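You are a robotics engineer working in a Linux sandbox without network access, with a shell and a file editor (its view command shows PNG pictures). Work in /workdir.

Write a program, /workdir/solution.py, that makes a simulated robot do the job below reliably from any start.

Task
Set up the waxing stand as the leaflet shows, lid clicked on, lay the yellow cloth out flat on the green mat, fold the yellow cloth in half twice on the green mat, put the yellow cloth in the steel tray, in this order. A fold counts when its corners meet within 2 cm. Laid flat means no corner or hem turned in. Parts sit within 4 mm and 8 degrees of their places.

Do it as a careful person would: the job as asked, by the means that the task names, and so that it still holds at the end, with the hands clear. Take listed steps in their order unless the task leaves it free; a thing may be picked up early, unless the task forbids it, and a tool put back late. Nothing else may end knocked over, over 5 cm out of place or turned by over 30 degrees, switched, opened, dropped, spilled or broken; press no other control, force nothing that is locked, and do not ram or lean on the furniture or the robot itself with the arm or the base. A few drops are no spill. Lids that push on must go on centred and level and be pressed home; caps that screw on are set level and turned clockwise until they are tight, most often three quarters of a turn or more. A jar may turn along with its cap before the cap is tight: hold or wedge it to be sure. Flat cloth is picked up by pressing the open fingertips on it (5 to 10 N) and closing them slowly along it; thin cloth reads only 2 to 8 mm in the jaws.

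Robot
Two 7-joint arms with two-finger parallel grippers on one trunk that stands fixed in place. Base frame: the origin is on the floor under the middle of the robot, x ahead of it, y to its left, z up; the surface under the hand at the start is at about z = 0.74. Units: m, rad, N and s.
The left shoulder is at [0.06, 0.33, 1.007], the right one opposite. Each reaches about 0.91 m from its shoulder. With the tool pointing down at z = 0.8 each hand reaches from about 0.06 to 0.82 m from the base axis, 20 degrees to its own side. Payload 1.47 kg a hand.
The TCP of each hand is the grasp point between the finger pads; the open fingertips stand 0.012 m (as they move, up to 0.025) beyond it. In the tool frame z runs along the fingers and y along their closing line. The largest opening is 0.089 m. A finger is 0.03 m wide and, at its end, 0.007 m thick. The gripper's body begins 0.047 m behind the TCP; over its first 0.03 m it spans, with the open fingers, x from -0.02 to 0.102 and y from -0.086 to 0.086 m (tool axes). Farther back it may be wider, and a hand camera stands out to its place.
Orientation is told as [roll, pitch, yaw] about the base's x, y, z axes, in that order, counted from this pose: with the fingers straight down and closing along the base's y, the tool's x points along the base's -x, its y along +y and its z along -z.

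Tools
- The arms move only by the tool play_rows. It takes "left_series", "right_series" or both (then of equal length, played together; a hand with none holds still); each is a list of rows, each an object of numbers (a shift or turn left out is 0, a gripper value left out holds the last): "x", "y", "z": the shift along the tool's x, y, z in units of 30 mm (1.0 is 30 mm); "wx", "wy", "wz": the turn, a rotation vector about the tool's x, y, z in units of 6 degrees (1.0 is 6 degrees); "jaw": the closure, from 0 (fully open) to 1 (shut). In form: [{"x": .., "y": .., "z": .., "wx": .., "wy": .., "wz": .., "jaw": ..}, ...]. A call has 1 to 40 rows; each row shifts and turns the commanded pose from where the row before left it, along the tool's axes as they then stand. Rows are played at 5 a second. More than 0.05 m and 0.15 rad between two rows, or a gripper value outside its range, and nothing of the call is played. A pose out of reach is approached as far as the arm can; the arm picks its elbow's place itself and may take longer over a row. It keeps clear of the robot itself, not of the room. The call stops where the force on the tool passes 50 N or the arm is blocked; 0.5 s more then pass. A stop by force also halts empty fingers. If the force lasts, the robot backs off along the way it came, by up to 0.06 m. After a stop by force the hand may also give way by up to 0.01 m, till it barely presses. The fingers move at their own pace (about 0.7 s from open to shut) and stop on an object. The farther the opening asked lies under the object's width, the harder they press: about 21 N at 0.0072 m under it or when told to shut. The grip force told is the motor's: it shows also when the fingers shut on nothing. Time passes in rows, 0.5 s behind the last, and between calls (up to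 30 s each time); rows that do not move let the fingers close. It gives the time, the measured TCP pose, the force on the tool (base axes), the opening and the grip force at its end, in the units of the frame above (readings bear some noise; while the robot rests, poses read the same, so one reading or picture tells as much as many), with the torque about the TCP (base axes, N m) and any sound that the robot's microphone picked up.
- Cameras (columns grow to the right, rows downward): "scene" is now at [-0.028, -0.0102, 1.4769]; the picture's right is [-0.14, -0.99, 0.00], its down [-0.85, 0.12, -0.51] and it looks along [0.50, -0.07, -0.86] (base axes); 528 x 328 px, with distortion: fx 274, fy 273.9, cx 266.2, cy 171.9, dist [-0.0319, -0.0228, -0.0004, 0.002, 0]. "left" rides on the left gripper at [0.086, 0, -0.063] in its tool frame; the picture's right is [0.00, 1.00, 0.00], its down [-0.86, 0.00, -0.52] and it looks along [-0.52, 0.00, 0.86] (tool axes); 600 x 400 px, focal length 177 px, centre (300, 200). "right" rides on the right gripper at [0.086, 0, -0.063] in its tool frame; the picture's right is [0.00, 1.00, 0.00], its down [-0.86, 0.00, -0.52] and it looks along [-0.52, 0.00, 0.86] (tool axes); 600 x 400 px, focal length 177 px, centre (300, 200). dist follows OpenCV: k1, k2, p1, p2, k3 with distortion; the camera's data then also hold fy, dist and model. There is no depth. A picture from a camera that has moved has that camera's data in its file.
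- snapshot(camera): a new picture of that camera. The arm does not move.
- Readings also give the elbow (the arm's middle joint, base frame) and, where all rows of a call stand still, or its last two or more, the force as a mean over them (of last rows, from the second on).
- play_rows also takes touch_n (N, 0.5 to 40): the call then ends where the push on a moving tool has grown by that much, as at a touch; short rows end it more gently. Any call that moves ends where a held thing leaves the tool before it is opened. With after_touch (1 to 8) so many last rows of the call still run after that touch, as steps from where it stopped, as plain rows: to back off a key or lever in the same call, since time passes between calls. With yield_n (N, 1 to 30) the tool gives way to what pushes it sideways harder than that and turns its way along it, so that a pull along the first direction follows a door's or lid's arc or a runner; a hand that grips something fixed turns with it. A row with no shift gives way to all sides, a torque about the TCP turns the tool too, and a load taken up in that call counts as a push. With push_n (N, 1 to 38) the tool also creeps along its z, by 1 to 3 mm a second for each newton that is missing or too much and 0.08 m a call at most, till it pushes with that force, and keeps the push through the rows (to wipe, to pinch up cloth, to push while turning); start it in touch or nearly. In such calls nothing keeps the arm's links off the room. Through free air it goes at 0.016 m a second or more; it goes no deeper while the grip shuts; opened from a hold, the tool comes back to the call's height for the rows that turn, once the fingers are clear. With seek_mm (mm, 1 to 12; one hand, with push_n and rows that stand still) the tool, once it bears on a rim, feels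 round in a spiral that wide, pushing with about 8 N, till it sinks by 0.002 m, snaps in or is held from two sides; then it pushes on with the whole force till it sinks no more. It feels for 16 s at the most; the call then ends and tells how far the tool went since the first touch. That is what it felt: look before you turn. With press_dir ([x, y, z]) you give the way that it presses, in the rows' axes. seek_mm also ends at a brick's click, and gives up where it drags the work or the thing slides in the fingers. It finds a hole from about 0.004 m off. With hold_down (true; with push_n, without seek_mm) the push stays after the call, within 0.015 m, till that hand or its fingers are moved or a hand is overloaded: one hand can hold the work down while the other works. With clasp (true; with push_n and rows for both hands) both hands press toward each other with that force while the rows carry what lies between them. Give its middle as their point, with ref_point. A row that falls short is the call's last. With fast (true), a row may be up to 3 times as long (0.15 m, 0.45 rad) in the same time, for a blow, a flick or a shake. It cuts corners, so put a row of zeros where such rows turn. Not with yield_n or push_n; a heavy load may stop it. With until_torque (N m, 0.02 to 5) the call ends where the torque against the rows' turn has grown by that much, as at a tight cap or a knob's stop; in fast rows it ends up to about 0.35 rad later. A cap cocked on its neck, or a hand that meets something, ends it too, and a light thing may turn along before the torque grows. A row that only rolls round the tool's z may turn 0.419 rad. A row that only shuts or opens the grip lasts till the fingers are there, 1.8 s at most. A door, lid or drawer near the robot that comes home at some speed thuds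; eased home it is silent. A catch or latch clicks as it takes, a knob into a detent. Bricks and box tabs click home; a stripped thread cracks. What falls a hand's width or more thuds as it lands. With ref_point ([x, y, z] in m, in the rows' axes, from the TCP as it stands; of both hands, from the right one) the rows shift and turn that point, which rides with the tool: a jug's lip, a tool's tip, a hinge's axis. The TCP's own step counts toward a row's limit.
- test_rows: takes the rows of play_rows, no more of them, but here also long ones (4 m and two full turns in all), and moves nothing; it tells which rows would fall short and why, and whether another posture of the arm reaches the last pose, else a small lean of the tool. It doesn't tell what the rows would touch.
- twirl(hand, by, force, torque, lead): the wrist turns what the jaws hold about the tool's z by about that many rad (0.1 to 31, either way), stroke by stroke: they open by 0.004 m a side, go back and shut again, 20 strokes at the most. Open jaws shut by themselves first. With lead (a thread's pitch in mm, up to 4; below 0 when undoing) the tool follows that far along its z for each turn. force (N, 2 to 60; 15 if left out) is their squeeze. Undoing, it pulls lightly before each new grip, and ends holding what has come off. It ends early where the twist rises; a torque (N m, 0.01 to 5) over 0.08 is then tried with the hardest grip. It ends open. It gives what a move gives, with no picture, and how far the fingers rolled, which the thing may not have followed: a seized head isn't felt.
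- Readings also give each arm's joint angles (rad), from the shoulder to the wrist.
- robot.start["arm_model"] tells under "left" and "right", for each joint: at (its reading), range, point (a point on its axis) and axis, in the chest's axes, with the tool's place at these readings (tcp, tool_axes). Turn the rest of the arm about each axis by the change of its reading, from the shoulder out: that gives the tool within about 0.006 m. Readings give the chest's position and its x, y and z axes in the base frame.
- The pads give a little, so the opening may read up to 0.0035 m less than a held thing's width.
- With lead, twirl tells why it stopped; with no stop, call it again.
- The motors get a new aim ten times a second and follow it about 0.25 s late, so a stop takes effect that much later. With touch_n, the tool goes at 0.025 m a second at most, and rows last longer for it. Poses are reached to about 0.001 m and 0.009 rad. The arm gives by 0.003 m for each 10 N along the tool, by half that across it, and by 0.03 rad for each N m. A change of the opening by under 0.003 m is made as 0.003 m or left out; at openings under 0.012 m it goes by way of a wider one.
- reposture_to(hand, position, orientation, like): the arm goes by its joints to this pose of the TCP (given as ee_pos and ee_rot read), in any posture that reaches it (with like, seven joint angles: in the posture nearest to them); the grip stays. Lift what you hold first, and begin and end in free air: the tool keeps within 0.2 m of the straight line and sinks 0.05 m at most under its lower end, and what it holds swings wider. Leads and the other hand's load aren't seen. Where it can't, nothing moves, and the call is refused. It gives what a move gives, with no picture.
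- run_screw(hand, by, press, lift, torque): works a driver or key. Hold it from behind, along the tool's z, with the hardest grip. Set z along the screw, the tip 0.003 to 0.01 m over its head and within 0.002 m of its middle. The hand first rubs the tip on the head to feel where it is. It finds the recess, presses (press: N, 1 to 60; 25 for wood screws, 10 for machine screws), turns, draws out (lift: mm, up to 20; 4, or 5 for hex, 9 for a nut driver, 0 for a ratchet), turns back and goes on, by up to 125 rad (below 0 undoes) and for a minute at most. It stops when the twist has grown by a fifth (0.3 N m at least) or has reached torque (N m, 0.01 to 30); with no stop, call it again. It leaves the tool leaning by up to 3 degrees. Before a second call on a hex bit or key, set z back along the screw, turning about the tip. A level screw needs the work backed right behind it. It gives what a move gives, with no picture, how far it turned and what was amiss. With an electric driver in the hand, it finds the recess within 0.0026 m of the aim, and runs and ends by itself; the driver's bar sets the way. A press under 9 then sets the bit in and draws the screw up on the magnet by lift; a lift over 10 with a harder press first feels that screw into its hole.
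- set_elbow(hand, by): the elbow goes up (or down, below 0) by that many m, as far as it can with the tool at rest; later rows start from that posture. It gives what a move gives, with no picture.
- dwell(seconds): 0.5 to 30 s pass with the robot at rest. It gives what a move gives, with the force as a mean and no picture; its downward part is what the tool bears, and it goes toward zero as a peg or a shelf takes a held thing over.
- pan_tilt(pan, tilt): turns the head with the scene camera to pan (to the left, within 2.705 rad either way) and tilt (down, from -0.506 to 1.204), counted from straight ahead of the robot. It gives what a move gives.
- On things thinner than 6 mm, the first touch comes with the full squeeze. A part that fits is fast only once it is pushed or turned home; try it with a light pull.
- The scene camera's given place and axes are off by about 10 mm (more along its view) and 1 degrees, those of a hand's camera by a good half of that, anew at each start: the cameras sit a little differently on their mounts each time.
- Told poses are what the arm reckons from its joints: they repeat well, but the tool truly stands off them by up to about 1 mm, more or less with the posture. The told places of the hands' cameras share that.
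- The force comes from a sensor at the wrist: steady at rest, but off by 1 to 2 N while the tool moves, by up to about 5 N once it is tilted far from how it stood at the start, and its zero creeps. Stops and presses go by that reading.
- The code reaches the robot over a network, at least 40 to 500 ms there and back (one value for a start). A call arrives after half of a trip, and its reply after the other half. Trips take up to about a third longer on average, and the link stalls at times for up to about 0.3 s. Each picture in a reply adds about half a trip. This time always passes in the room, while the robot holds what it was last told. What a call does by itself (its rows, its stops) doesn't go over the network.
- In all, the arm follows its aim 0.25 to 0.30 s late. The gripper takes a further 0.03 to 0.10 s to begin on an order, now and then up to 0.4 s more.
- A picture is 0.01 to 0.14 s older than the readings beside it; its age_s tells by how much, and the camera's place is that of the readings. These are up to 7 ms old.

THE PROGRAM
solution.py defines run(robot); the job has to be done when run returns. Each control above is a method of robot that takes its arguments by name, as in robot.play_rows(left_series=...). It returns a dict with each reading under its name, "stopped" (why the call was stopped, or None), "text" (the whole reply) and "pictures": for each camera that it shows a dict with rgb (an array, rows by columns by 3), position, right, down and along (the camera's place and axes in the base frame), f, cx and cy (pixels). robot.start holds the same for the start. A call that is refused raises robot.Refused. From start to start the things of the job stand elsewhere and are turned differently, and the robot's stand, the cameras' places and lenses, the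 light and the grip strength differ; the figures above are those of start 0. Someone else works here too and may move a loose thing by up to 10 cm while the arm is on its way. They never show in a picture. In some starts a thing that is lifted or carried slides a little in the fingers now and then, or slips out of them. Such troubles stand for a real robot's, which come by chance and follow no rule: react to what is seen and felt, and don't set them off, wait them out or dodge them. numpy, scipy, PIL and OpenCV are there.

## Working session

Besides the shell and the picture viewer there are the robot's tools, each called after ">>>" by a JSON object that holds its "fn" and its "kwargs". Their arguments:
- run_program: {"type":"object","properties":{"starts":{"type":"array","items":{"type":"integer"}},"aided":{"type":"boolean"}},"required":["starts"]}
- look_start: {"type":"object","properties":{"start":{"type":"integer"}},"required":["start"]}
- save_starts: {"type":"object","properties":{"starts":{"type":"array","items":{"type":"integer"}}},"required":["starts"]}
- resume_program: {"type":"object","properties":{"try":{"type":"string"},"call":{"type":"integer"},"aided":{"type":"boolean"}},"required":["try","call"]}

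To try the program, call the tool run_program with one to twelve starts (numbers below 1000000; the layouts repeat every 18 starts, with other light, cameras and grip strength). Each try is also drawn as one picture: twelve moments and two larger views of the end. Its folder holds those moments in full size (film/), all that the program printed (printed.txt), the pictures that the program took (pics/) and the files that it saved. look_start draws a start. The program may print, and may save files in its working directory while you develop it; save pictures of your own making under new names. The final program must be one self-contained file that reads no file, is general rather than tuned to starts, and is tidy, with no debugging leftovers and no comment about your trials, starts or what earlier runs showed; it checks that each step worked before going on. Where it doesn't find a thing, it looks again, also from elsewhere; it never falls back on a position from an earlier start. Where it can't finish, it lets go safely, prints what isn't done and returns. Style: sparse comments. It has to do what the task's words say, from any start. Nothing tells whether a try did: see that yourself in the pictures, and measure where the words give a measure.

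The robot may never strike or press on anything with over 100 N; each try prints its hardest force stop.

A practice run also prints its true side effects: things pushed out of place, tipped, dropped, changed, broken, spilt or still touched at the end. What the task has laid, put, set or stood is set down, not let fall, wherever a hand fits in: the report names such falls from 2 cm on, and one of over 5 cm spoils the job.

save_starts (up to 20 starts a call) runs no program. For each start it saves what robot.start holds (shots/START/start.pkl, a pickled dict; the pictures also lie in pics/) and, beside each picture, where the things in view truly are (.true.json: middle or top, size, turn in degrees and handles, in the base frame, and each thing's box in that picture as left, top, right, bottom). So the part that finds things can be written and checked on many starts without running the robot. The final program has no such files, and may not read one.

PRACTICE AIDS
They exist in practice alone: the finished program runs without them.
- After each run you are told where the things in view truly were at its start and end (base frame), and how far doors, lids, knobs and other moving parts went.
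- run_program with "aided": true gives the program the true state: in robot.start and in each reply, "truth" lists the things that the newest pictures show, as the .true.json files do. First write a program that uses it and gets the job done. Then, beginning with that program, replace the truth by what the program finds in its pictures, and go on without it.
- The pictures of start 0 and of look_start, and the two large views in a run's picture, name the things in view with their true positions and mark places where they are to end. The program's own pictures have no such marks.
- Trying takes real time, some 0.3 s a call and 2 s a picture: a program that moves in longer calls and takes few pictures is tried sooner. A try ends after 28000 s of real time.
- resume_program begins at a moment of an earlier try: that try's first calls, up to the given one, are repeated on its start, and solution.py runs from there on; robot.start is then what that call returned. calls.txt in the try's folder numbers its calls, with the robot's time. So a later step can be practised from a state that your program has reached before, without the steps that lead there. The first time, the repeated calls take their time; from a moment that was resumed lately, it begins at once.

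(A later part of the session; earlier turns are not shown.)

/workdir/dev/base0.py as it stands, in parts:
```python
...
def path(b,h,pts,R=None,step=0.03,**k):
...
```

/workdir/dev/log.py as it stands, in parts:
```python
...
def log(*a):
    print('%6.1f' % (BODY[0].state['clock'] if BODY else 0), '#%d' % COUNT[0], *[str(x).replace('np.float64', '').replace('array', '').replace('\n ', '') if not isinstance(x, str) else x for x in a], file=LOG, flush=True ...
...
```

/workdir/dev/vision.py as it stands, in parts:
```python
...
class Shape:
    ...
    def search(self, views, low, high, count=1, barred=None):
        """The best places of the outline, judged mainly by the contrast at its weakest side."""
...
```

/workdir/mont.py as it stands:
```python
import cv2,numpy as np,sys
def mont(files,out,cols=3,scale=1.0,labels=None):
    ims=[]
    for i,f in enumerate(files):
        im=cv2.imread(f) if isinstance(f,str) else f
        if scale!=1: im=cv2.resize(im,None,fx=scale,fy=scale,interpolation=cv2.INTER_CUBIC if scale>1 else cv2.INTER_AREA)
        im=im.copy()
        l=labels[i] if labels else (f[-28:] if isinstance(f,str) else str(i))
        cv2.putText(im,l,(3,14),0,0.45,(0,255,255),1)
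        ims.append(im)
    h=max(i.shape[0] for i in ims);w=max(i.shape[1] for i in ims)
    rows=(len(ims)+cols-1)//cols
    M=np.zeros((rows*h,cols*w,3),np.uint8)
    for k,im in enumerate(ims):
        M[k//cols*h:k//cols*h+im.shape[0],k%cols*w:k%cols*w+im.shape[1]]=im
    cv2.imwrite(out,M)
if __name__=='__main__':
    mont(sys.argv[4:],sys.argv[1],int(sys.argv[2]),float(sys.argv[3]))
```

```bash
cd /workdir; cat > f1.py <<'E'
import glob,re,sys,numpy as np
C=lambda l:np.array(eval(re.search(r'\[\[.*\]\]',l).group(0)))
for r in sys.argv[1:]:
  for f in sorted(glob.glob('runs/%s_*/log.txt'%r)):
    L=open(f).read().split('\n')
    for i,l in enumerate(L):
        if ' flat? ' not in l: continue
        j=i+1
        while j<len(L) and any(w in L[j] for w in ('zero','imbalance','elbow','>>')): j+=1
        if j>=len(L) or ' pinched ' not in L[j]: continue
        P=eval(re.sub(r'(?<=[\d.])\s+(?=[-\d])',',',L[j].split('pinched')[1]))
        if len(P)<2 or abs(P[0][0][0]-np.mean([0.0,0])-C([m for m in L[:i] if 'TRUE' in m and '[[' in m][-1])[:,0].mean())>0.03: continue
        o=C([m for m in L[:i] if 'TRUE' in m and '[[' in m][-1])
        k=next(k for k in range(j,len(L)) if ' lifted ' in L[k]); w=eval(L[k].split('lifted')[1]); a=C(L[k+1])
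        imb=[m for m in L[i:j] if 'imbalance' in m]
        last=np.array(re.search(r'\[(.*?)\]',imb[-1]).group(1).split(),float)
        out=[]
        for h,s in enumerate((1,-1)):
            idx=sorted(np.argsort(-s*o[:,1])[:2],key=lambda q:o[q,0]); n,fa=o[idx,:2]; u=(fa-n)/np.linalg.norm(fa-n); v=np.array([-u[1],u[0]])*-s
            p=np.array(P[h][0][:2])+0.025*np.array(P[h][1])
            out.append('off %5.1f in %4.1f len %3.0f imb %5.2f lean %s z %.4f w %.1f->%.1f moved %3.0f %3.0f %s'%((p-(n+fa)/2)@u*1000,(p-n)@v*1000,np.linalg.norm(fa-n)*1000,last[h],'%5.2f'%P[h][1][0],P[h][0][2],P[h][2]*1000,w[h]*1000,(a[idx[0],:2]-n)@u*1000,-(a[idx[1],:2]-fa)@u*1000,'FAIL' if w[h]<0.001 else '    '))
        print(f[5:-8].replace('start',''),len(imb),'|'.join(out))
E
python3 f1.py 120 115 114 113 2>&1 | cut -c1-200
```

```text
120_126 5 off   5.2 in 13.1 len 314 imb  0.07 lean -0.00 z 0.7690 w 4.3->2.0 moved  18  12     |off   3.6 in 11.9 len 315 imb -0.08 lean -0.01 z 0.7683 w 0.0->0.0 moved   5   2 FAIL
120_126 3 off   3.4 in 13.3 len 313 imb -0.02 lean -0.01 z 0.7692 w 5.2->2.0 moved  16  12     |off   4.0 in 11.5 len 315 imb  0.07 lean -0.01 z 0.7682 w 0.0->0.0 moved   9   3 FAIL
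120_126 2 off  -1.5 in 13.2 len 297 imb  0.19 lean -0.00 z 0.7689 w 4.3->2.0 moved   4  10     |off   1.6 in 11.9 len 309 imb -0.25 lean -0.00 z 0.7685 w 0.0->0.0 moved   3   5 FAIL
120_127 2 off   1.0 in 13.8 len 318 imb  0.21 lean  0.00 z 0.7690 w 2.4->2.4 moved  15  16     |off   1.9 in 11.6 len 316 imb -0.05 lean -0.00 z 0.7691 w 5.3->1.9 moved  12  14     
120_129 3 off   4.9 in 12.6 len 314 imb  0.23 lean  0.00 z 0.7688 w 2.0->2.0 moved  18  10     |off   2.0 in 11.6 len 316 imb -0.06 lean  0.00 z 0.7688 w 2.0->2.0 moved  17  12     
120_131 2 off   0.1 in 10.4 len 316 imb -0.01 lean -0.00 z 0.7694 w 4.1->1.9 moved  13  15     |off   0.9 in 10.6 len 317 imb -0.12 lean -0.01 z 0.7683 w 3.5->1.9 moved  13  17     
120_134 3 off   4.6 in 14.4 len 316 imb  0.10 lean -0.01 z 0.7683 w 4.4->2.1 moved  18  11     |off   6.0 in 10.9 len 315 imb  0.09 lean -0.01 z 0.7683 w 0.0->0.0 moved   7   2 FAIL
120_134 5 off  -0.4 in 17.5 len 295 imb -0.20 lean -0.00 z 0.7682 w 4.0->2.1 moved   3   8     |off   4.2 in  9.8 len 311 imb -0.20 lean -0.00 z 0.7684 w 0.0->0.0 moved   4   1 FAIL
120_134 4 off   4.0 in 12.5 len 316 imb  0.13 lean -0.01 z 0.7681 w 3.2->2.1 moved  17  11     |off   4.6 in 11.4 len 315 imb -0.03 lean -0.00 z 0.7686 w 0.0->0.0 moved  10   3 FAIL
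120_134 1 off  -2.2 in 12.9 len 298 imb  0.10 lean  0.00 z 0.7682 w 4.7->2.1 moved   3  10     |off  -0.4 in 11.7 len 305 imb -0.21 lean  0.00 z 0.7690 w 3.6->2.1 moved   9  12     
120_135 3 off  -0.7 in 11.0 len 308 imb  0.23 lean  0.00 z 0.7689 w 2.0->2.0 moved   9  12     |off   5.7 in 11.6 len 314 imb  0.05 lean -0.00 z 0.7690 w 4.4->1.5 moved  18   8     
120_136 3 off   1.3 in 12.4 len 315 imb  0.18 lean  0.00 z 0.7688 w 6.5->1.9 moved  12  16     |off   4.4 in 11.5 len 315 imb -0.14 lean -0.00 z 0.7690 w 5.9->1.9 moved  15  14     
120_137 2 off  -0.8 in 10.8 len 318 imb -0.17 lean -0.00 z 0.7687 w 2.5->2.1 moved  14  16     |off   1.4 in 13.2 len 317 imb -0.01 lean  0.00 z 0.7696 w 2.5->2.5 moved  13  15     
120_138 5 off   0.4 in 12.1 len 316 imb -0.24 lean  0.00 z 0.7690 w 4.3->1.9 moved  12  15     |off   1.8 in 13.4 len 316 imb  0.16 lean -0.00 z 0.7688 w 1.9->1.9 moved  13  17     
120_141 3 off   2.1 in 13.3 len 317 imb  0.09 lean  0.00 z 0.7690 w 4.1->1.9 moved  14  15     |off   2.7 in 13.7 len 317 imb -0.25 lean  0.00 z 0.7696 w 3.2->1.9 moved  13  14     
115_0 3 off   4.2 in 14.2 len 314 imb -0.10 lean -0.00 z 0.7692 w 5.3->2.1 moved  18  12     |off   4.6 in 12.0 len 315 imb -0.16 lean -0.00 z 0.7684 w 0.0->0.0 moved   4   3 FAIL
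115_1 2 off   1.4 in 12.8 len 317 imb  0.16 lean  0.01 z 0.7700 w 4.8->2.1 moved  12  16     |off   1.5 in 12.4 len 317 imb -0.16 lean  0.00 z 0.7694 w 5.3->2.1 moved  12  15     
115_10 2 off  -0.9 in 12.7 len 315 imb -0.02 lean  0.00 z 0.7696 w 2.0->2.0 moved  12  18     |off   0.8 in 12.6 len 314 imb -0.12 lean -0.01 z 0.7691 w 2.0->2.0 moved  11  16     
115_11 5 off   2.0 in 11.8 len 317 imb  0.23 lean  0.01 z 0.7690 w 3.1->2.1 moved  14  14     |off   2.7 in 10.0 len 318 imb -0.19 lean -0.00 z 0.7688 w 2.3->2.3 moved  15  15     
115_13 2 off   4.5 in 14.3 len 315 imb  0.09 lean  0.00 z 0.7694 w 2.0->2.0 moved  17  10     |off   3.9 in  9.7 len 313 imb -0.15 lean  0.00 z 0.7685 w 2.0->2.0 moved  20  11     
115_15 2 off   0.1 in  9.9 len 315 imb  0.05 lean  0.00 z 0.7694 w 5.3->2.0 moved  18  18     |off   5.3 in  4.9 len 304 imb  0.21 lean  0.00 z 0.7687 w 4.0->2.0 moved  11  17     
115_17 5 off   1.3 in 12.1 len 317 imb  0.01 lean -0.00 z 0.7688 w 6.4->2.0 moved  13  14     |off   3.1 in 13.0 len 316 imb -0.22 lean -0.00 z 0.7695 w 6.4->2.0 moved  12  15     
115_2 2 off   0.6 in 12.4 len 317 imb  0.23 lean  0.00 z 0.7684 w 4.4->2.0 moved  12  15     |off   0.7 in 14.7 len 315 imb -0.14 lean  0.02 z 0.7690 w 2.9->2.0 moved  13  16     
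115_3 1 off   5.1 in  9.2 len 316 imb -0.12 lean  0.00 z 0.7689 w 2.0->2.0 moved  18  11     |off   3.4 in 13.2 len 314 imb -0.17 lean  0.01 z 0.7689 w 2.0->2.0 moved  19   9     
115_5 2 off  -0.3 in 13.6 len 317 imb  0.01 lean  0.01 z 0.7691 w 4.6->2.1 moved  11  16     |off   0.4 in 13.6 len 317 imb -0.18 lean  0.00 z 0.7688 w 3.2->2.1 moved  12  16     
115_8 3 off   9.6 in  8.2 len 303 imb  0.24 lean -0.00 z 0.7689 w 2.3->2.3 moved  17  12     |off   2.0 in 13.3 len 316 imb  0.15 lean  0.00 z 0.7694 w 2.1->2.1 moved  17  12     
115_9 2 off   0.1 in 12.4 len 304 imb -0.13 lean -0.01 z 0.7689 w 2.0->2.0 moved   9   9     |off   1.9 in  9.4 len 315 imb -0.01 lean  0.00 z 0.7690 w 2.0->2.0 moved  18  12     
114_0 3 off   6.1 in 13.1 len 316 imb  0.19 lean  0.00 z 0.7691 w 6.7->2.1 moved  21  18     |off   2.7 in 11.6 len 314 imb -0.08 lean -0.00 z 0.7693 w 10.5->10.5 moved  23  25     
114_1 1 off  -2.9 in 13.2 len 317 imb  0.11 lean -0.00 z 0.7703 w 7.1->2.1 moved  24  15     |off   1.3 in 12.0 len 316 imb -0.07 lean  0.00 z 0.7691 w 2.1->2.1 moved  27  30     
114_10 5 off   2.5 in 12.8 len 318 imb  0.26 lean -0.00 z 0.7697 w 7.2->2.0 moved  28  24     |off   0.5 in 12.0 len 318 imb -0.10 lean -0.00 z 0.7688 w 2.8->2.0 moved  16  18     
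114_11 2 off   0.2 in 10.7 len 319 imb  0.25 lean  0.00 z 0.7688 w 2.1->2.1 moved  16  17     |off   1.7 in 10.4 len 317 imb  0.03 lean  0.00 z 0.7689 w 2.1->2.1 moved  17  17     
114_13 2 off   4.7 in 12.5 len 306 imb  0.10 lean  0.00 z 0.7693 w 2.7->2.3 moved  12  21     |off   4.6 in  9.8 len 315 imb -0.13 lean -0.00 z 0.7689 w 10.1->10.1 moved  25  23     
114_15 3 off   1.8 in 11.2 len 319 imb -0.12 lean  0.00 z 0.7693 w 2.0->2.0 moved  20  29     |off   1.3 in 13.8 len 317 imb  0.03 lean  0.01 z 0.7688 w 6.0->2.0 moved  25  30     
114_17 2 off   1.5 in 13.0 len 317 imb -0.18 lean -0.01 z 0.7689 w 6.8->2.0 moved  24  17     |off   2.4 in 11.1 len 318 imb -0.18 lean  0.00 z 0.7695 w 8.8->2.0 moved  26  31     
114_2 2 off  -0.5 in 11.8 len 316 imb  0.06 lean  0.00 z 0.7688 w 8.8->8.5 moved  24  21     |off  -1.0 in 14.7 len 315 imb  0.08 lean  0.00 z 0.7693 w 9.6->9.6 moved  24  18     
114_3 5 off   7.3 in 12.9 len 314 imb  0.45 lean -0.01 z 0.7693 w 9.2->2.5 moved  32  25     |off   7.0 in 12.3 len 311 imb  0.13 lean  0.00 z 0.7691 w 4.0->2.0 moved  19   9     
114_9 4 off   5.7 in 11.9 len 315 imb  0.15 lean  0.00 z 0.7689 w 3.1->2.5 moved  21  27     |off   4.9 in 11.1 len 315 imb -0.20 lean -0.00 z 0.7695 w 10.4->10.1 moved  24  22     
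```

```bash
cd /workdir; for s in 139; do echo == $s; awk '/assembled/{on=1} on' runs/120_start$s/log.txt | grep -v "elbow\|zero\|imbal\|survey" | sed 's/d01 12 23 30 02 13//' | cut -c1-200 | head -90; done
```

```text
== 139
 285.8 #155 CHECKPOINT assembled
 285.8 #155 STAGE assembled 286 kind 1
 288.6 #156    >> play_rows ['the left forearm leant on something, up to 21 N', 'stopped in row 10 (left hand): the arm was blocked (forearm on something outside); the commanded pose is now the measur
 299.7 #163 heap [ 0.3826 -0.5848 -0.3572] [ 0.541  -0.5488] [-0.8764 -0.4816] [ 0.5077 -0.5671] 0.0020357962869549384 True
 316.9 #171 pinched [(([ 0.5094, -0.5674,  0.7903]), ([0.01, 0.01]), 0.002)]
 318.2 #172 lifted [0.002]
 318.2 #172    TRUE  [[0.402, -0.554, 0.745], [0.331, -0.658, 0.775], [0.409, -0.615, 0.773], [0.536, -0.553, 0.742]] open 0.27 top 0.798  [129, 89, 145, 134, 67, 233]
 318.2 #172 trail -3.5 -4.28
 335.6 #179 trailed
 335.6 #179    TRUE  [[0.451, -0.328, 0.756], [0.51, -0.238, 0.752], [0.47, -0.362, 0.745], [0.472, -0.563, 0.79]] open 0.32 top 0.828  [108, 130, 206, 238, 40, 329]
 341.0 #181 tip [ 0.5041 -0.2341] [-0.7544 -0.6565] [-0.2332 -0.9724] False [8, 8]
 346.1 #182 trail -4.28 -4.68
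 362.5 #189 trailed
 362.5 #189    TRUE  [[0.454, -0.329, 0.753], [0.513, -0.233, 0.744], [0.447, -0.375, 0.749], [0.439, -0.593, 0.779]] open 0.32 top 0.829  [113, 157, 220, 266, 47, 369]
 367.2 #191 tip [ 0.5239 -0.2231] [-0.8404 -0.5419] [ 0.1383 -0.9904] False [8, 8]
 372.4 #192 trail -4.68 -3.98
 389.1 #199 trailed
 389.1 #199    TRUE  [[0.441, -0.331, 0.758], [0.501, -0.231, 0.744], [0.463, -0.359, 0.746], [0.474, -0.56, 0.791]] open 0.36 top 0.83  [117, 134, 206, 234, 38, 333]
 393.9 #201 tip [ 0.5065 -0.2258] [-0.857  -0.5153] [ 0.3172 -0.9483] False [148, 8]
 409.3 #205 pinched [(([ 0.495 , -0.278 ,  0.7719]), ([ 0.09, -0.16]), 0.0052)]
 410.6 #206 lifted [0.0029]
 410.6 #206    TRUE  [[0.455, -0.323, 0.752], [0.503, -0.244, 0.744], [0.463, -0.359, 0.746], [0.476, -0.559, 0.794]] open 0.33 top 0.83  [93, 122, 206, 241, 37, 320]
 423.0 #213 hanging 0.327 room 0.132 0.2 [(-0.1), (0.3), (0.4), (0.8), (1.6)]
 423.0 #213    TRUE  [[0.491, -0.199, 0.887], [0.58, -0.016, 1.006], [0.605, -0.199, 0.85], [0.629, -0.378, 0.998]] open 0.25 top 1.037  [236, 242, 233, 252, 120, 365]
 429.3 #216 laid
 429.3 #216    TRUE  [[0.349, -0.223, 0.744], [0.273, -0.02, 0.786], [0.427, -0.193, 0.749], [0.328, -0.377, 0.776]] open 0.34 top 0.819  [221, 235, 211, 159, 84, 361]
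 440.0 #220    TRUE kite [[0.348, -0.223, 0.744], [0.282, -0.017, 0.79], [0.426, -0.195, 0.751], [0.316, -0.359, 0.763]] open 0.37 top 0.82  [221, 232, 198, 141, 83, 345]
 440.0 #220 tip [ 0.4294 -0.193 ] [-0.6946 -0.7194] [-0.7305  0.683 ] True [80, 68]
 455.3 #226 pinched [(([ 0.3872, -0.2174,  0.7689]), ([-0.02, -0.01]), 0.0023)]
 456.6 #227 lifted [0.0023]
 456.6 #227    TRUE  [[0.352, -0.214, 0.744], [0.295, -0.022, 0.795], [0.419, -0.21, 0.755], [0.319, -0.355, 0.754]] open 0.37 top 0.82  [207, 229, 176, 145, 68, 336]
 456.6 #227 STAGE slipped open_up the hands are in the way of each other
 469.7 #234    TRUE  [[0.483, -0.279, 0.747], [0.41, -0.087, 0.744], [0.53, -0.291, 0.744], [0.383, -0.367, 0.753]] open 0.27 top 0.787  [205, 237, 166, 133, 49, 281]
 469.7 #234 STAGE rough open 0.27 [205, 237, 166, 133, 49, 281] xy [205, 237, 165, 133, 49, 281] z [3, 0, 0, 9] top 43
 469.7 #234 tip [ 0.3864 -0.0693] [ 0.6924 -0.7215] [ 0.0603 -0.9982] False [8, 8]
 469.7 #234 tip [ 0.3452 -0.3868] [0.8939 0.4482] [-0.2264  0.974 ] True [112, 84]
 469.7 #234 STAGE missed lay_anew
 476.3 #239    TRUE  [[0.483, -0.279, 0.747], [0.41, -0.087, 0.744], [0.53, -0.291, 0.744], [0.383, -0.367, 0.753]] open 0.27 top 0.787  [205, 237, 166, 133, 49, 281]
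 476.3 #239 STAGE tug open 0.27 [205, 237, 166, 133, 49, 281] xy [205, 237, 165, 133, 49, 281] z [3, 0, 0, 9] top 43
 476.3 #239 tip [ 0.4101 -0.0892] [ 0.1014 -0.9949] [ 0.5101 -0.8601] False [8, 8]
 476.3 #239 tip [ 0.5164 -0.313 ] [-0.9965  0.0834] [-0.4925  0.8703] False [8, 8]
 476.3 #239 STAGE missed lay_anew
 491.6 #248 heap [ 0.3826 -0.5848 -0.3572] [ 0.388  -0.0898] [ 0.5293 -0.8484] [ 0.4108 -0.1262] 0.33350165008696653 True
 517.9 #257 pinched [(([ 0.4102, -0.1246,  0.7693]), ([-0.,  0.]), 0.0032)]
 519.2 #258 lifted [0.0029]
 519.2 #258    TRUE  [[0.483, -0.278, 0.746], [0.431, -0.094, 0.744], [0.528, -0.286, 0.744], [0.383, -0.366, 0.753]] open 0.26 top 0.79  [191, 215, 166, 133, 46, 276]
 519.2 #258 trail -4.94 -1.05
 542.1 #267 trailed
 542.1 #267    TRUE  [[0.431, -0.356, 0.756], [0.441, -0.6, 0.804], [0.47, -0.378, 0.744], [0.409, -0.298, 0.76]] open 0.26 top 0.844  [249, 232, 102, 62, 46, 307]
 547.3 #269 tip [ 0.4324 -0.2615] [-0.6905 -0.7233] [ 0.7308 -0.6826] True [120, 64]
 564.1 #274 pinched [(([ 0.4185, -0.3109,  0.7709]), ([ 0.1 , -0.08]), 0.0049)]
 565.5 #275 lifted [0.002]
 565.5 #275    TRUE  [[0.433, -0.355, 0.757], [0.441, -0.6, 0.804], [0.47, -0.378, 0.744], [0.407, -0.298, 0.762]] open 0.25 top 0.844  [250, 232, 103, 63, 45, 307]
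 574.7 #280 hanging 0.287 room 0.084 0.0 [(0.3), (0.6), (1.4)]
 574.7 #280    TRUE  [[0.634, -0.225, 0.846], [0.591, -0.396, 1.009], [0.605, -0.207, 0.869], [0.585, -0.063, 1.031]] open 0.19 top 1.047  [240, 236, 218, 251, 41, 334]
 581.2 #283 laid
 581.2 #283    TRUE  [[0.474, -0.243, 0.763], [0.292, -0.391, 0.788], [0.412, -0.194, 0.744], [0.283, -0.062, 0.813]] open 0.41 top 0.827  [236, 235, 197, 268, 81, 330]
 588.7 #287    TRUE kite [[0.473, -0.242, 0.763], [0.277, -0.362, 0.744], [0.412, -0.194, 0.744], [0.283, -0.063, 0.813]] open 0.45 top 0.813  [231, 216, 196, 266, 80, 307]
 588.7 #287 tip [ 0.4768 -0.2398] [-0.6119 -0.7909] [-0.4787  0.878 ] False [68, 108]
 588.7 #287 STAGE missed open_up
 602.8 #294    TRUE  [[0.473, -0.244, 0.754], [0.275, -0.359, 0.744], [0.412, -0.193, 0.743], [0.444, -0.203, 0.78]] open 0.27 top 0.793  [229, 215, 50, 57, 80, 233]
 602.8 #294 STAGE rough open 0.27 [229, 215, 50, 57, 80, 233] xy [229, 215, 34, 50, 80, 230] z [10, 0, -1, 36] top 49
 602.8 #294 tip [ 0.3718 -0.1568] [ 0.9253 -0.3792] [-0.5462 -0.8377] True [48, 108]
 602.8 #294 tip [ 0.251  -0.3373] [0.9769 0.2135] [0.3003 0.9538] False [8, 8]
 602.8 #294 STAGE missed lay_anew
 609.9 #299    TRUE  [[0.473, -0.244, 0.754], [0.275, -0.359, 0.744], [0.412, -0.193, 0.743], [0.444, -0.203, 0.78]] open 0.27 top 0.793  [229, 215, 50, 57, 80, 233]
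 609.9 #299 STAGE tug open 0.27 [229, 215, 50, 57, 80, 233] xy [229, 215, 34, 50, 80, 230] z [10, 0, -1, 36] top 49
 609.9 #299 tip [ 0.4774 -0.1989] [-0.8594  0.5114] [-0.0587 -0.9983] False [8, 8]
 609.9 #299 tip [ 0.5134 -0.2398] [-0.8943 -0.4474] [-0.6602  0.7511] True [8, 8]
 609.9 #299 STAGE missed lay_anew
 620.6 #304 heap [ 0.3826 -0.5848 -0.3572] [ 0.4979 -0.231 ] [-1.      0.0001] [ 0.4549 -0.231 ] 0.2494653309029874 True
 639.3 #311 pinched [(([ 0.46  , -0.2275,  0.7716]), ([ 0.01, -0.  ]), 0.0072)]
 642.5 #313 lifted [0.0036]
 642.5 #313    TRUE  [[0.467, -0.243, 0.762], [0.274, -0.355, 0.744], [0.412, -0.193, 0.744], [0.443, -0.213, 0.786]] open 0.23 top 0.8  [224, 213, 56, 45, 76, 225]
 642.5 #313 trail -3.93 -3.93
 658.7 #320 trailed
 658.7 #320    TRUE  [[0.45, -0.578, 0.812], [0.444, -0.337, 0.763], [0.455, -0.466, 0.782], [0.426, -0.549, 0.836]] open 0.21 top 0.849  [246, 131, 103, 45, 116, 225]
 669.3 #326 heap [ 0.3834 -0.5881 -0.3572] [ 0.4454 -0.3446] [-0.1903 -0.9817] [ 0.4372 -0.3868] 0.1033806460434031 True
 685.9 #332 pinched [(([ 0.439 , -0.3891,  0.7695]), ([-0.  ,  0.01]), 0.0085)]
 688.6 #334 lifted [0.0079]
 688.6 #334    TRUE  [[0.458, -0.588, 0.76], [0.44, -0.353, 0.789], [0.444, -0.461, 0.786], [0.42, -0.573, 0.787]] open 0.24 top 0.792  [237, 108, 115, 49, 130, 221]
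 688.6 #334 trail -2.55 -4.2
 706.3 #341 trailed
 706.3 #341    TRUE  [[0.382, -0.355, 0.754], [0.474, -0.577, 0.842], [0.455, -0.324, 0.773], [0.417, -0.275, 0.744]] open 0.32 top 0.843  [256, 263, 68, 88, 82, 323]
 711.6 #343 tip [ 0.3849 -0.2503] [-0.45  -0.893] [ 0.9108 -0.4129] False [60, 124]
 716.7 #344 trail -4.2 -4.6
 733.0 #351 trailed
 733.0 #351    TRUE  [[0.437, -0.345, 0.754], [0.467, -0.591, 0.843], [0.462, -0.348, 0.744], [0.377, -0.291, 0.765]] open 0.37 top 0.844  [263, 262, 104, 81, 27, 323]
 737.7 #353 tip [ 0.382  -0.2498] [-0.5392 -0.8422] [ 0.8425 -0.5388] True [88, 72]
 755.9 #358 pinched [(([ 0.3695, -0.2982,  0.7698]), ([0.02, 0.01]), 0.0065)]
```

```bash
cd /workdir; for s in 143; do echo == $s; awk '/assembled/{on=1} on' runs/120_start$s/log.txt | grep -v "elbow\|zero\|imbal\|survey\|TRUE" | sed 's/d01 12 23 30 02 13//' | cut -c1-260 | head -100; done
```

```text
== 143
 265.9 #149 CHECKPOINT assembled
 265.9 #149 STAGE assembled 266 kind 2
 279.5 #157 heap [ 0.6638 -0.4051  0.2655] [ 0.7682 -0.2826] [-0.4232 -0.906 ] [ 0.7521 -0.3171] -0.000688868974289103 True
 294.6 #161 pinched [(([ 0.7551, -0.3141,  0.7909]), ([0.01, 0.  ]), 0.0041)]
 296.4 #162 lifted [0.0019]
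 296.4 #162 trail -2.87 -4.28
 312.8 #169 trailed
 317.6 #171 tip [ 0.6014 -0.056 ] [ 0.6374 -0.7706] [-0.7627 -0.6467] True [132, 148]
 330.6 #177 pinched [(([ 0.6281, -0.096 ,  0.7705]), ([0.09, 0.08]), 0.0019)]
 331.9 #178 lifted [0.0019]
 344.1 #186 hanging 0.36 room 0.158 0.2 [(0.0), (0.2), (0.3), (0.6), (0.8), (1.0)]
 355.0 #191 laid
 365.0 #195 tip [ 0.6151 -0.0487] [ 0.7261 -0.6876] [0.5892 0.808 ] True [100, 92]
 381.0 #200 pinched [(([ 0.6585, -0.0693,  0.7698]), ([0.01, 0.01]), 0.0036)]
 382.3 #201 lifted [0.0031]
 382.3 #201 STAGE slipped open_up the hands are in the way of each other
 393.4 #208 STAGE rough open 0.35 [199, 183, 255, 223, 42, 257] xy [199, 183, 254, 223, 41, 256] z [3, 0, 0, 22] top 28
 393.4 #208 tip [0.8363 0.0069] [-0.7867  0.6173] [-0.5919 -0.806 ] True [8, 80]
 393.4 #208 tip [ 0.854  -0.2408] [-0.9961  0.0888] [-0.8129  0.5824] False [8, 8]
 393.4 #208 STAGE missed lay_anew
 400.6 #214 STAGE tug open 0.35 [199, 183, 255, 223, 42, 257] xy [199, 183, 254, 223, 41, 256] z [3, 0, 0, 22] top 28
 400.6 #214 tip [ 0.6871 -0.0232] [0.7271 0.6866] [-0.4008 -0.9162] False [96, 8]
 400.6 #214 tip [ 0.6382 -0.1589] [ 0.9644 -0.2643] [0.6551 0.7555] False [8, 8]
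 400.6 #214 STAGE missed lay_anew
 417.1 #225 heap [ 0.6638 -0.4051  0.2655] [ 0.629  -0.1417] [0.943  0.3327] [ 0.6696 -0.1274] 0.15709611997565326 False
 439.7 #233 pinched [(([ 0.6725, -0.1252,  0.7712]), ([-0.01, -0.03]), 0.0053)]
 442.2 #235 lifted [0.0041]
 442.2 #235 trail -3.59 -1.06
 460.1 #242 trailed
 465.0 #244 tip [ 0.5409 -0.1157] [ 0.6701 -0.7423] [-0.6963 -0.7178] False [72, 116]
 469.4 #245 trail -1.06 -1.46
 486.5 #252 trailed
 490.8 #254 tip [ 0.53   -0.1112] [ 0.7233 -0.6905] [-0.6435 -0.7654] False [72, 116]
 495.2 #255 trail -1.46 -0.76
 512.2 #262 trailed
 516.5 #264 tip [ 0.5608 -0.1106] [ 0.6099 -0.7925] [-0.7561 -0.6545] True [76, 132]
 531.1 #270 pinched [(([ 0.5842, -0.1562,  0.772 ]), ([0.23, 0.16]), 0.0019)]
 532.3 #271 lifted [0.0019]
 544.6 #279 hanging 0.305 room 0.066 0.5 [(0.0), (0.4), (0.4), (1.0), (1.7)]
 554.2 #284 laid
 562.4 #288 tip [ 0.6417 -0.1218] [ 0.7977 -0.603 ] [0.5605 0.8282] True [148, 124]
 577.1 #292 pinched [(([ 0.6874, -0.1359,  0.7689]), ([0.  , 0.01]), 0.0031)]
 578.4 #293 lifted [0.0019]
 584.3 #296 hanging 0.269 room 0.025 0.6 [(1.5)]
 589.5 #299 laid
 597.5 #305 STAGE rough open 0.74 [283, 231, 248, 257, 403, 310] xy  z [0, -43, -15, -1] top 28
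 597.5 #305 tip [ 0.7623 -0.0052] [-0.933   0.3598] [ 0.0585 -0.9983] False [76, 116]
 597.5 #305 tip [ 0.7471 -0.2452] [-0.9944  0.1054] [0.1866 0.9824] True [144, 104]
 597.5 #305 STAGE missed lay_anew
 603.6 #310 STAGE tug open 0.74 [283, 231, 248, 257, 403, 310] xy  z [0, -43, -15, -1] top 28
 603.6 #310 tip [0.4703 0.0575] [ 0.8857 -0.4643] [ 0.3773 -0.9261] False [12, 8]
 603.6 #310 tip [ 0.4822 -0.2086] [ 0.9908 -0.1353] [-0.0254  0.9997] True [148, 96]
 603.6 #310 STAGE missed lay_anew
 616.0 #317 heap [ 0.6638 -0.4051  0.2655] [0.4694 0.0501] [ 0.8236 -0.5672] [0.5048 0.0257] 0.3522799796952722 True
 639.8 #325 pinched [(([0.5075, 0.0266, 0.7694]), ([0.02, 0.01]), 0.0053)]
 641.6 #326 lifted [0.0024]
 641.6 #326 trail -4.53 -1.06
 661.0 #333 trailed
 665.9 #335 tip [ 0.5682 -0.057 ] [ 0.8216 -0.57  ] [-0.6789 -0.7342] True [84, 104]
 682.7 #340 pinched [(([ 0.5992, -0.0945,  0.7692]), ([-0., -0.]), 0.0041)]
 683.9 #341 lifted [0.0019]
 695.1 #348 hanging 0.352 room 0.099 0.6 [(0.2), (0.3), (0.4), (1.0), (1.6)]
 705.2 #353 laid
 713.8 #357 tip [ 0.6422 -0.1091] [ 0.8219 -0.5696] [-0.4759  0.8795] False [8, 12]
 713.8 #357 STAGE missed open_up
 729.5 #364 STAGE rough open 0.3 [64, 276, 234, 28, 217, 54] xy [62, 276, 234, 23, 216, 54] z [15, 0, 0, 0] top 45
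 729.5 #364 tip [ 0.7913 -0.0178] [-0.9354  0.3536] [ 0.1477 -0.989 ] False [104, 68]
 729.5 #364 tip [ 0.847  -0.2372] [-0.9782  0.2076] [-0.5751  0.8181] False [8, 8]
 729.5 #364 STAGE missed lay_anew
 735.9 #369 STAGE tug open 0.3 [64, 276, 234, 28, 217, 54] xy [62, 276, 234, 23, 216, 54] z [15, 0, 0, 0] top 45
 742.4 #372 heap [ 0.6638 -0.4051  0.2655] [ 0.7741 -0.2228] [0.4803 0.8771] [ 0.7948 -0.1851] 0.07168302146067355 True
 759.4 #377 pinched [(([ 0.8018, -0.1827,  0.7722]), ([0.21, 0.07]), 0.0053)]
 761.2 #378 lifted [0.0017]
 775.2 #382 pinched [(([ 0.804 , -0.1836,  0.7722]), ([0.22, 0.05]), 0.0084)]
 777.7 #384 lifted [0.0077]
 777.7 #384 trail -2.85 -1.05
 795.8 #391 trailed
 800.0 #393 tip [ 0.5998 -0.1417] [ 0.0498 -0.9988] [-0.6691 -0.7432] False [8, 64]
 804.5 #394 trail -1.05 -1.45
 823.2 #402 trailed
 827.4 #404 tip [ 0.5873 -0.1265] [ 0.0467 -0.9989] [-0.6593 -0.7518] False [8, 72]
 831.8 #405 trail -1.45 -0.75
 848.9 #412 trailed
 853.2 #414 tip [ 0.6278 -0.1207] [-0.0096 -1.    ] [-0.7065 -0.7077] False [8, 80]
 859.3 #415    >> play_rows ['left hand out of reach, approached as far as the arm can: row 20 (row 20: the arm is stretched; short by 0.02 m and 0.0 rad)']
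 861.4 #416    >> play_rows ['left hand out of reach, approached as far as the arm can: row 6 (row 6: the arm is stretched; short by 0.022 m and 0.0 rad)']
 862.2 #417    >> play_rows ['left hand out of reach, approached as far as the arm can: row 1 (row 1: the arm is stretched; short by 0.014 m and 0.0 rad)']
 877.2 #421 pinched [(([ 0.6081, -0.1567,  0.7728]), ([0.53, 0.43]), 0.0029)]
 878.6 #422 lifted [0.0017]
 887.9 #425 hanging 0.271 room 0.021 3.7 [(1.8)]
 896.9 #430 laid
 905.4 #434 tip [ 0.5914 -0.0711] [ 0.7707 -0.6372] [0.6342 0.7732] True [92, 108]
 923.2 #441 pinched [(([ 0.6374, -0.0929,  0.7688]), ([ 0.01, -0.  ]), 0.0019)]
 924.5 #442 lifted [0.0019]
 935.7 #446    >> play_rows ['stopped in row 3 (left hand): the arm was blocked; the commanded pose is now the measured one']
 938.7 #448    >> play_rows ['stopped in row 3 (left hand): the arm was blocked; the commanded pose is now the measured one']
 940.0 #449 hanging 0.269 room 0.033 7.2 [(17.1)]
 941.5 #450    >> play_rows ['stopped in row 2 (left hand): the arm was blocked; the commanded pose is now the measured one']
 943.9 #452    >> play_rows ['stopped in row 1 (right hand): the arm was blocked; the commanded pose is now the measured one']
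 947.4 #454    >> play_rows ['stopped in row 1 (left hand): the arm was blocked; the commanded pose is now the measured one']
```

```bash
cd /workdir; awk '$1>853' runs/120_start143/log.txt | grep -v "zero\|imbal\|survey" | sed 's/d01 12 23 30 02 13//' | cut -c1-330 | head -60; sed -n '/#14[89] /,/#157 /p' runs/120_start139/log.txt | cut -c1-300 | head; grep -h "leant\|blocked" runs/120_*/log.txt runs/115_*/log.txt runs/114_*/log.txt | cut -c1-150 | head -20
```

```text
 853.2 #414 tip [ 0.6278 -0.1207] [-0.0096 -1.    ] [-0.7065 -0.7077] False [8, 80]
 859.3 #415    >> play_rows ['left hand out of reach, approached as far as the arm can: row 20 (row 20: the arm is stretched; short by 0.02 m and 0.0 rad)']
 861.4 #416    >> play_rows ['left hand out of reach, approached as far as the arm can: row 6 (row 6: the arm is stretched; short by 0.022 m and 0.0 rad)']
 862.2 #417    >> play_rows ['left hand out of reach, approached as far as the arm can: row 1 (row 1: the arm is stretched; short by 0.014 m and 0.0 rad)']
 877.2 #421 pinched [(([ 0.6081, -0.1567,  0.7728]), ([0.53, 0.43]), 0.0029)]
 878.6 #422 lifted [0.0017]
 878.6 #422    TRUE  [[0.594, -0.108, 0.755], [0.553, -0.198, 0.748], [0.545, -0.339, 0.813], [0.618, -0.255, 0.747]] open 0.28 top 0.823  [99, 155, 129, 149, 243, 86]
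 887.9 #425 hanging 0.271 room 0.021 3.7 [(1.8)]
 887.9 #425    TRUE  [[0.492, 0.053, 1.013], [0.432, -0.088, 0.832], [0.415, -0.155, 1.038], [0.477, -0.027, 0.96]] open 0.16 top 1.042  [237, 217, 162, 97, 223, 149]
 890.5 #426    TRUE rolled [[0.588, 0.05, 1.019], [0.549, -0.08, 0.815], [0.511, -0.16, 0.994], [0.584, -0.032, 0.955]] open 0.15 top 1.04  [245, 200, 152, 104, 225, 152]
 896.9 #430 laid
 896.9 #430    TRUE  [[0.799, 0.048, 0.794], [0.591, -0.077, 0.744], [0.716, -0.163, 0.819], [0.762, -0.031, 0.744]] open 0.34 top 0.824  [248, 169, 159, 101, 228, 177]
 905.4 #434    TRUE kite [[0.798, 0.05, 0.79], [0.594, -0.072, 0.744], [0.714, -0.163, 0.766], [0.761, -0.022, 0.743]] open 0.36 top 0.821  [242, 152, 150, 94, 230, 174]
 905.4 #434 tip [ 0.5914 -0.0711] [ 0.7707 -0.6372] [0.6342 0.7732] True [92, 108]
 912.2 #435    elbow right -0.11 play_rows
 923.2 #441 pinched [(([ 0.6374, -0.0929,  0.7688]), ([ 0.01, -0.  ]), 0.0019)]
 924.5 #442 lifted [0.0019]
 924.5 #442    TRUE  [[0.798, 0.05, 0.79], [0.6, -0.076, 0.744], [0.722, -0.188, 0.751], [0.761, -0.022, 0.743]] open 0.36 top 0.821  [239, 166, 171, 94, 253, 170]
 935.7 #446    >> play_rows ['stopped in row 3 (left hand): the arm was blocked; the commanded pose is now the measured one']
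 938.7 #448    >> play_rows ['stopped in row 3 (left hand): the arm was blocked; the commanded pose is now the measured one']
 940.0 #449 hanging 0.269 room 0.033 7.2 [(17.1)]
 940.0 #449    TRUE  [[0.917, 0.047, 1.052], [0.921, -0.156, 1.023], [0.945, -0.193, 0.807], [0.883, 0.022, 0.9]] open 0.13 top 1.052  [205, 220, 242, 158, 344, 220]
 941.5 #450    >> play_rows ['stopped in row 2 (left hand): the arm was blocked; the commanded pose is now the measured one']
 943.9 #452    >> play_rows ['stopped in row 1 (right hand): the arm was blocked; the commanded pose is now the measured one']
 947.4 #454    >> play_rows ['stopped in row 1 (left hand): the arm was blocked; the commanded pose is now the measured one']
 950.5 #456    >> play_rows ['stopped in row 7 (left hand): the force on the tool passed its limit at 53 N (the readings are from after the stop); the commanded pose is now the measured one']
 950.5 #456       was left (([ 0.32,  0.86,  0.13,  0.92, -0.08,  1.22, -1.16]), ([0.7244, 0.0524, 0.9317])) now [ 0.34  0.55  0.17  1.67 -0.07  0.88 -1.06] [0.5936 0.0474 0.8453] [ 0.0273 -0.0494] [ -0.6 -10.   -0.6]
 950.5 #456       was right (([-0.  ,  0.9 ,  0.47,  0.87, -0.33,  1.43, -1.24]), ([ 0.7264, -0.1781,  0.9307])) now [-0.2   0.48  0.54  1.86 -0.27  0.86 -1.14] [ 0.5948 -0.1728  0.8422] [0.011  0.0383] [-1.1  9.3 -1.5]
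 952.7 #458    >> play_rows ['stopped in row 1 (right hand): the force on the tool passed its limit at 53 N (the readings are from after the stop); the commanded pose is now the measured one']
 952.7 #458       was left (([ 0.34,  0.53,  0.17,  1.74, -0.08,  0.85, -1.05]), ([0.5769, 0.0521, 0.8296])) now [ 0.34  0.53  0.18  1.74 -0.07  0.85 -1.05] [0.576  0.0475 0.8314] [ 0.0063 -0.0431] [-0.4 -9.8  0.1]
 952.7 #458       was right (([-0.22,  0.45,  0.53,  1.94, -0.27,  0.8 , -1.12]), ([ 0.5786, -0.1783,  0.8291])) now [-0.21  0.45  0.54  1.94 -0.26  0.81 -1.14] [ 0.5779 -0.1726  0.829 ] [0.0059 0.0392] [-0.3  9.9 -0.4]
 952.7 #458 laid
 952.7 #458    TRUE  [[0.596, 0.04, 0.798], [0.61, -0.161, 0.783], [0.795, -0.202, 0.747], [0.712, 0.038, 0.744]] open 0.52 top 0.823  [202, 193, 254, 128, 317, 227]
 955.1 #460    >> play_rows ['stopped in row 1 (left hand): the force on the tool passed its limit at 60 N (the readings are from after the stop); the commanded pose is now the measured one']
 955.1 #460       was left (([ 0.37,  0.39,  0.2 ,  2.1 , -0.08,  0.63, -0.96]), ([0.4881, 0.052 , 0.7915])) now [ 0.37  0.38  0.21  2.11 -0.08  0.62 -0.96] [0.4884 0.0474 0.7929] [ 0.0181 -0.0473] [ -0.6 -12.8  -0.2]
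 955.1 #460       was right (([-0.25,  0.3 ,  0.56,  2.31, -0.23,  0.58, -1.1 ]), ([ 0.4889, -0.18  ,  0.7881])) now [-0.24  0.3   0.56  2.31 -0.23  0.57 -1.09] [ 0.4894 -0.1747  0.7893] [0.0082 0.0372] [-0.5 11.9 -0.3]
 962.2 #466    TRUE  [[0.469, 0.123, 0.707], [0.502, -0.17, 0.744], [0.697, -0.182, 0.749], [0.624, 0.041, 0.744]] open 0.55 top 0.766  [297, 195, 235, 179, 383, 244]
 962.2 #466 STAGE rough open 0.55 [297, 195, 235, 179, 383, 244] xy [295, 195, 235, 175, 381, 244] z [-37, 0, 5, 0] top 22
 962.2 #466 CRASH "solution.py", line 1876, in run
    try: f(robot)
         ~^^^^^^^
  File "solution.py", line 1923, in run
    Cloth(site).finish(); log('STAGE DONE',round(b.state['clock']))
    ~~~~~~~~~~~~~~~~~~^^
  File "solution.py", line 1798, in finish
    seen, done = self.fold_twice(self.lay_out(seen))
                                 ~~~~~~~~~~~~^^^^^^
  File "solution.py", line 1760, in lay_out
    if self.attempt(self.lay_anew, seen, -self.end):
       ~~~~~~~~~~~~^^^^^^^^^^^^^^^^^^^^^^^^^^^^^^^^
  File "solution.py", line 1740, in attempt
    if self.body.state['clock'] > LIMIT[0]: raise Trouble('time')
                                            ^^^^^^^^^^^^^^^^^^^^^
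<run_path>.Trouble: time
 259.5 #141    >> play_rows ['the left forearm leant on something, up to 14 N', 'stopped in row 12 (left hand): the arm was blocked; the commanded pos
 261.0 #142    >> set_elbow ['the left forearm leant on something, up to 13 N']
 288.6 #156    >> play_rows ['the left forearm leant on something, up to 21 N', 'stopped in row 10 (left hand): the arm was blocked (forearm on someth
 290.0 #157    >> set_elbow ['the left forearm leant on something, up to 9 N']
 935.7 #446    >> play_rows ['stopped in row 3 (left hand): the arm was blocked; the commanded pose is now the measured one']
 938.7 #448    >> play_rows ['stopped in row 3 (left hand): the arm was blocked; the commanded pose is now the measured one']
 941.5 #450    >> play_rows ['stopped in row 2 (left hand): the arm was blocked; the commanded pose is now the measured one']
 943.9 #452    >> play_rows ['stopped in row 1 (right hand): the arm was blocked; the commanded pose is now the measured one']
 947.4 #454    >> play_rows ['stopped in row 1 (left hand): the arm was blocked; the commanded pose is now the measured one']
 432.4 #219    >> play_rows ['the left forearm leant on something, up to 15 N']
```

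```bash
cd /workdir; cat sv.py | head -40; ls runs/120_start139/film; sed -n 140,160p runs/120_start139/calls.txt | tr '\n' ' '; grep "elbow" runs/120_start139/log.txt | head -12
```

```text
import sys,glob,cv2,re,json,numpy as np
from mont import mont
# sv.py cols scale run:call ... ; the survey pair that ends with that call, laid flat
import importlib.util
src=open('dev/motion.py').read()+open('dev/vision.py').read()
exec(src)
def pic(f):
    j=json.load(open(f[:-4]+'.json')); j['rgb']=cv2.imread(f)[...,::-1]; return j
def flat(d,call,n=2):
    fs=sorted(glob.glob(d+'/pics/*.png'))
    calls=[l.split() for l in open(d+'/calls.txt')]
    k=sum(1 for c in calls if c[0].isdigit() and int(c[0])<=call and c[-1]=='snapshot')
    fs=[f for f in fs if not f.split('/')[-1].startswith('000')]
    return fs[k-n:k]
if __name__=='__main__':
    ims=[];names=[]
    for a in sys.argv[3:]:
        r,c=a.split(':'); d=glob.glob('runs/'+r.replace('_','_start'))[0]
        import pickle
        S=pickle.load(open((glob.glob(d+'/site.pkl') or ['runs/038_start0/site.pkl'])[0],'rb'))
        plan=Plan(S['mat'][:2]-0.22,S['mat'][:2]+0.22,0.001); tot=0;W=0
        for f in flat(d,int(c)):
            cam=f.split('_')[-1][:-4]; v=View(pic(f),S['mounts'].get(cam,np.zeros(6)))
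            laid=np.stack([plan.of(v,np.ascontiguousarray(v.rgb[...,i]),0.745) for i in (2,1,0)],-1)
            w=(np.isfinite(laid[...,0])/np.linalg.norm(level(plan.xy,0.745)-v.position,axis=-1)**40)[...,None]
            tot=tot+w*np.nan_to_num(laid);W=W+w
        im=(tot/np.maximum(W,1e-9))[::-1,::-1]; im=np.clip(im*220/np.percentile(im,97),0,255)
        ims.append(np.ascontiguousarray(im.astype(np.uint8)));names.append(a)
    mont(ims,'v/a.png',int(sys.argv[1]),float(sys.argv[2]),names)
00_0s.png
01_36s.png
02_81s.png
03_121s.png
04_170s.png
05_244s.png
06_330s.png
07_466s.png
08_639s.png
09_756s.png
10_887s.png
11_993s.png
140 256.3 s snapshot 141 259.5 s play_rows 142 261.0 s set_elbow 143 263.4 s play_rows 144 263.6 s snapshot 145 266.5 s play_rows 146 266.8 s snapshot 147 270.9 s play_rows 148 271.1 s snapshot 149 273.6 s play_rows 150 273.9 s snapshot 151 277.9 s play_rows 152 279.1 s set_elbow 153 279.3 s snapshot 154 280.7 s set_elbow 155 285.8 s play_rows 156 288.6 s play_rows 157 290.0 s set_elbow 158 293.2 s play_rows 159 295.2 s play_rows 160 296.6 s pan_tilt    1.5 #1    elbow right -0.12 play_rows
  27.3 #10    elbow left 0.1 play_rows
  56.8 #23    elbow left -0.15 play_rows
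  91.7 #43    elbow left -0.1 play_rows
 127.0 #67    elbow left -0.1 play_rows
 259.5 #141    elbow left 0.2 play_rows
 261.0 #142    >> set_elbow ['the left forearm leant on something, up to 13 N']
 277.9 #151    elbow right 0.09 play_rows
 288.6 #156    elbow left 0.12 play_rows
 290.0 #157    >> set_elbow ['the left forearm leant on something, up to 9 N']
```

```bash
cd /workdir; grep -h "leant" runs/1[0-2]*/log.txt | wc -l; grep "leant" runs/1[0-2]*/log.txt | cut -c1-170; awk '$1>235 && $1<292' runs/120_start139/log.txt | cut -c1-330; ls runs/120_start139/pics | sed -n 40,60p | tr '\n' ' '; python3 - <<'E'
import sys; sys.path.insert(0,'/workdir')
from mont import mont
import cv2
mont([cv2.imread('/workdir/runs/120_start139/film/'+f) for f in ('05_244s.png','06_330s.png')],'/workdir/v/a.png',2,1.0,['244','330'])
E
```

```text
14
runs/107_start0/log.txt: 293.4 #160    >> play_rows ['the right wrist leant on something, up to 20 N']
runs/107_start0/log.txt: 295.6 #162    >> play_rows ['the right wrist leant on something, up to 15 N']
runs/107_start10/log.txt: 400.4 #173    >> play_rows ['the right wrist leant on something, up to 11 N']
runs/107_start10/log.txt: 402.9 #175    >> play_rows ['the left wrist leant on something, up to 10 N']
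runs/107_start2/log.txt: 230.7 #107    >> play_rows ['the left wrist leant on something, up to 5 N']
runs/107_start2/log.txt: 232.9 #109    >> play_rows ['the right wrist leant on something, up to 5 N']
runs/112_start121/log.txt: 200.8 #118    >> play_rows ['the left forearm leant on something, up to 21 N', 'stopped in row 19 (left hand): the arm was blocked (forearm on 
runs/112_start121/log.txt: 202.3 #119    >> set_elbow ['the left forearm leant on something, up to 15 N']
runs/112_start121/log.txt: 293.4 #173    >> play_rows ['the left forearm leant on something, up to 55 N', 'hardest press of base, trunk or arm so far: 43 N', 'stopped in 
runs/115_start13/log.txt: 432.4 #219    >> play_rows ['the left forearm leant on something, up to 15 N']
runs/120_start139/log.txt: 259.5 #141    >> play_rows ['the left forearm leant on something, up to 14 N', 'stopped in row 12 (left hand): the arm was blocked; the command
runs/120_start139/log.txt: 261.0 #142    >> set_elbow ['the left forearm leant on something, up to 13 N']
runs/120_start139/log.txt: 288.6 #156    >> play_rows ['the left forearm leant on something, up to 21 N', 'stopped in row 10 (left hand): the arm was blocked (forearm on 
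runs/120_start139/log.txt: 290.0 #157    >> set_elbow ['the left forearm leant on something, up to 9 N']
 236.5 #131    TRUE taken billet rel tcp [ -1.4   0.2 -15.2] rel seat [191.2 212.5] z [0.74, 0.764] tilt 0 yaw 64
 244.2 #134    TRUE carried billet rel tcp [  0.1   1.5 -20.5] rel seat [0.2 1.5] z [0.824, 0.849] tilt 0 yaw 0
 248.8 #136 touch billet 0.0056
 256.1 #140 seen billet [ 0.0009  0.0009 -3.1442]
 256.1 #140    TRUE set billet rel tcp [  86.7    0.9 -149.1] rel seat [0.2 1.5] z [0.788, 0.812] tilt 0 yaw 0
 259.5 #141    elbow left 0.2 play_rows
 259.5 #141    >> play_rows ['the left forearm leant on something, up to 14 N', 'stopped in row 12 (left hand): the arm was blocked; the commanded pose is now the measured one']
 261.0 #142    >> set_elbow ['the left forearm leant on something, up to 13 N']
 277.9 #151    elbow right 0.09 play_rows
 285.8 #155 CHECKPOINT assembled
 285.8 #155 STAGE assembled 286 kind 1
 288.6 #156    elbow left 0.12 play_rows
 288.6 #156    >> play_rows ['the left forearm leant on something, up to 21 N', 'stopped in row 10 (left hand): the arm was blocked (forearm on something outside); the commanded pose is now the measured one']
 290.0 #157    >> set_elbow ['the left forearm leant on something, up to 9 N']
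060_left.png 063_left.json 063_left.png 068_left.json 068_left.png 071_left.json 071_left.png 087_left.json 087_left.png 090_left.json 090_left.png 093_left.json 093_left.png 097_left.json 097_left.png 101_left.json 101_left.png 109_left.json 109_left.png 112_left.json 112_left.png 
```

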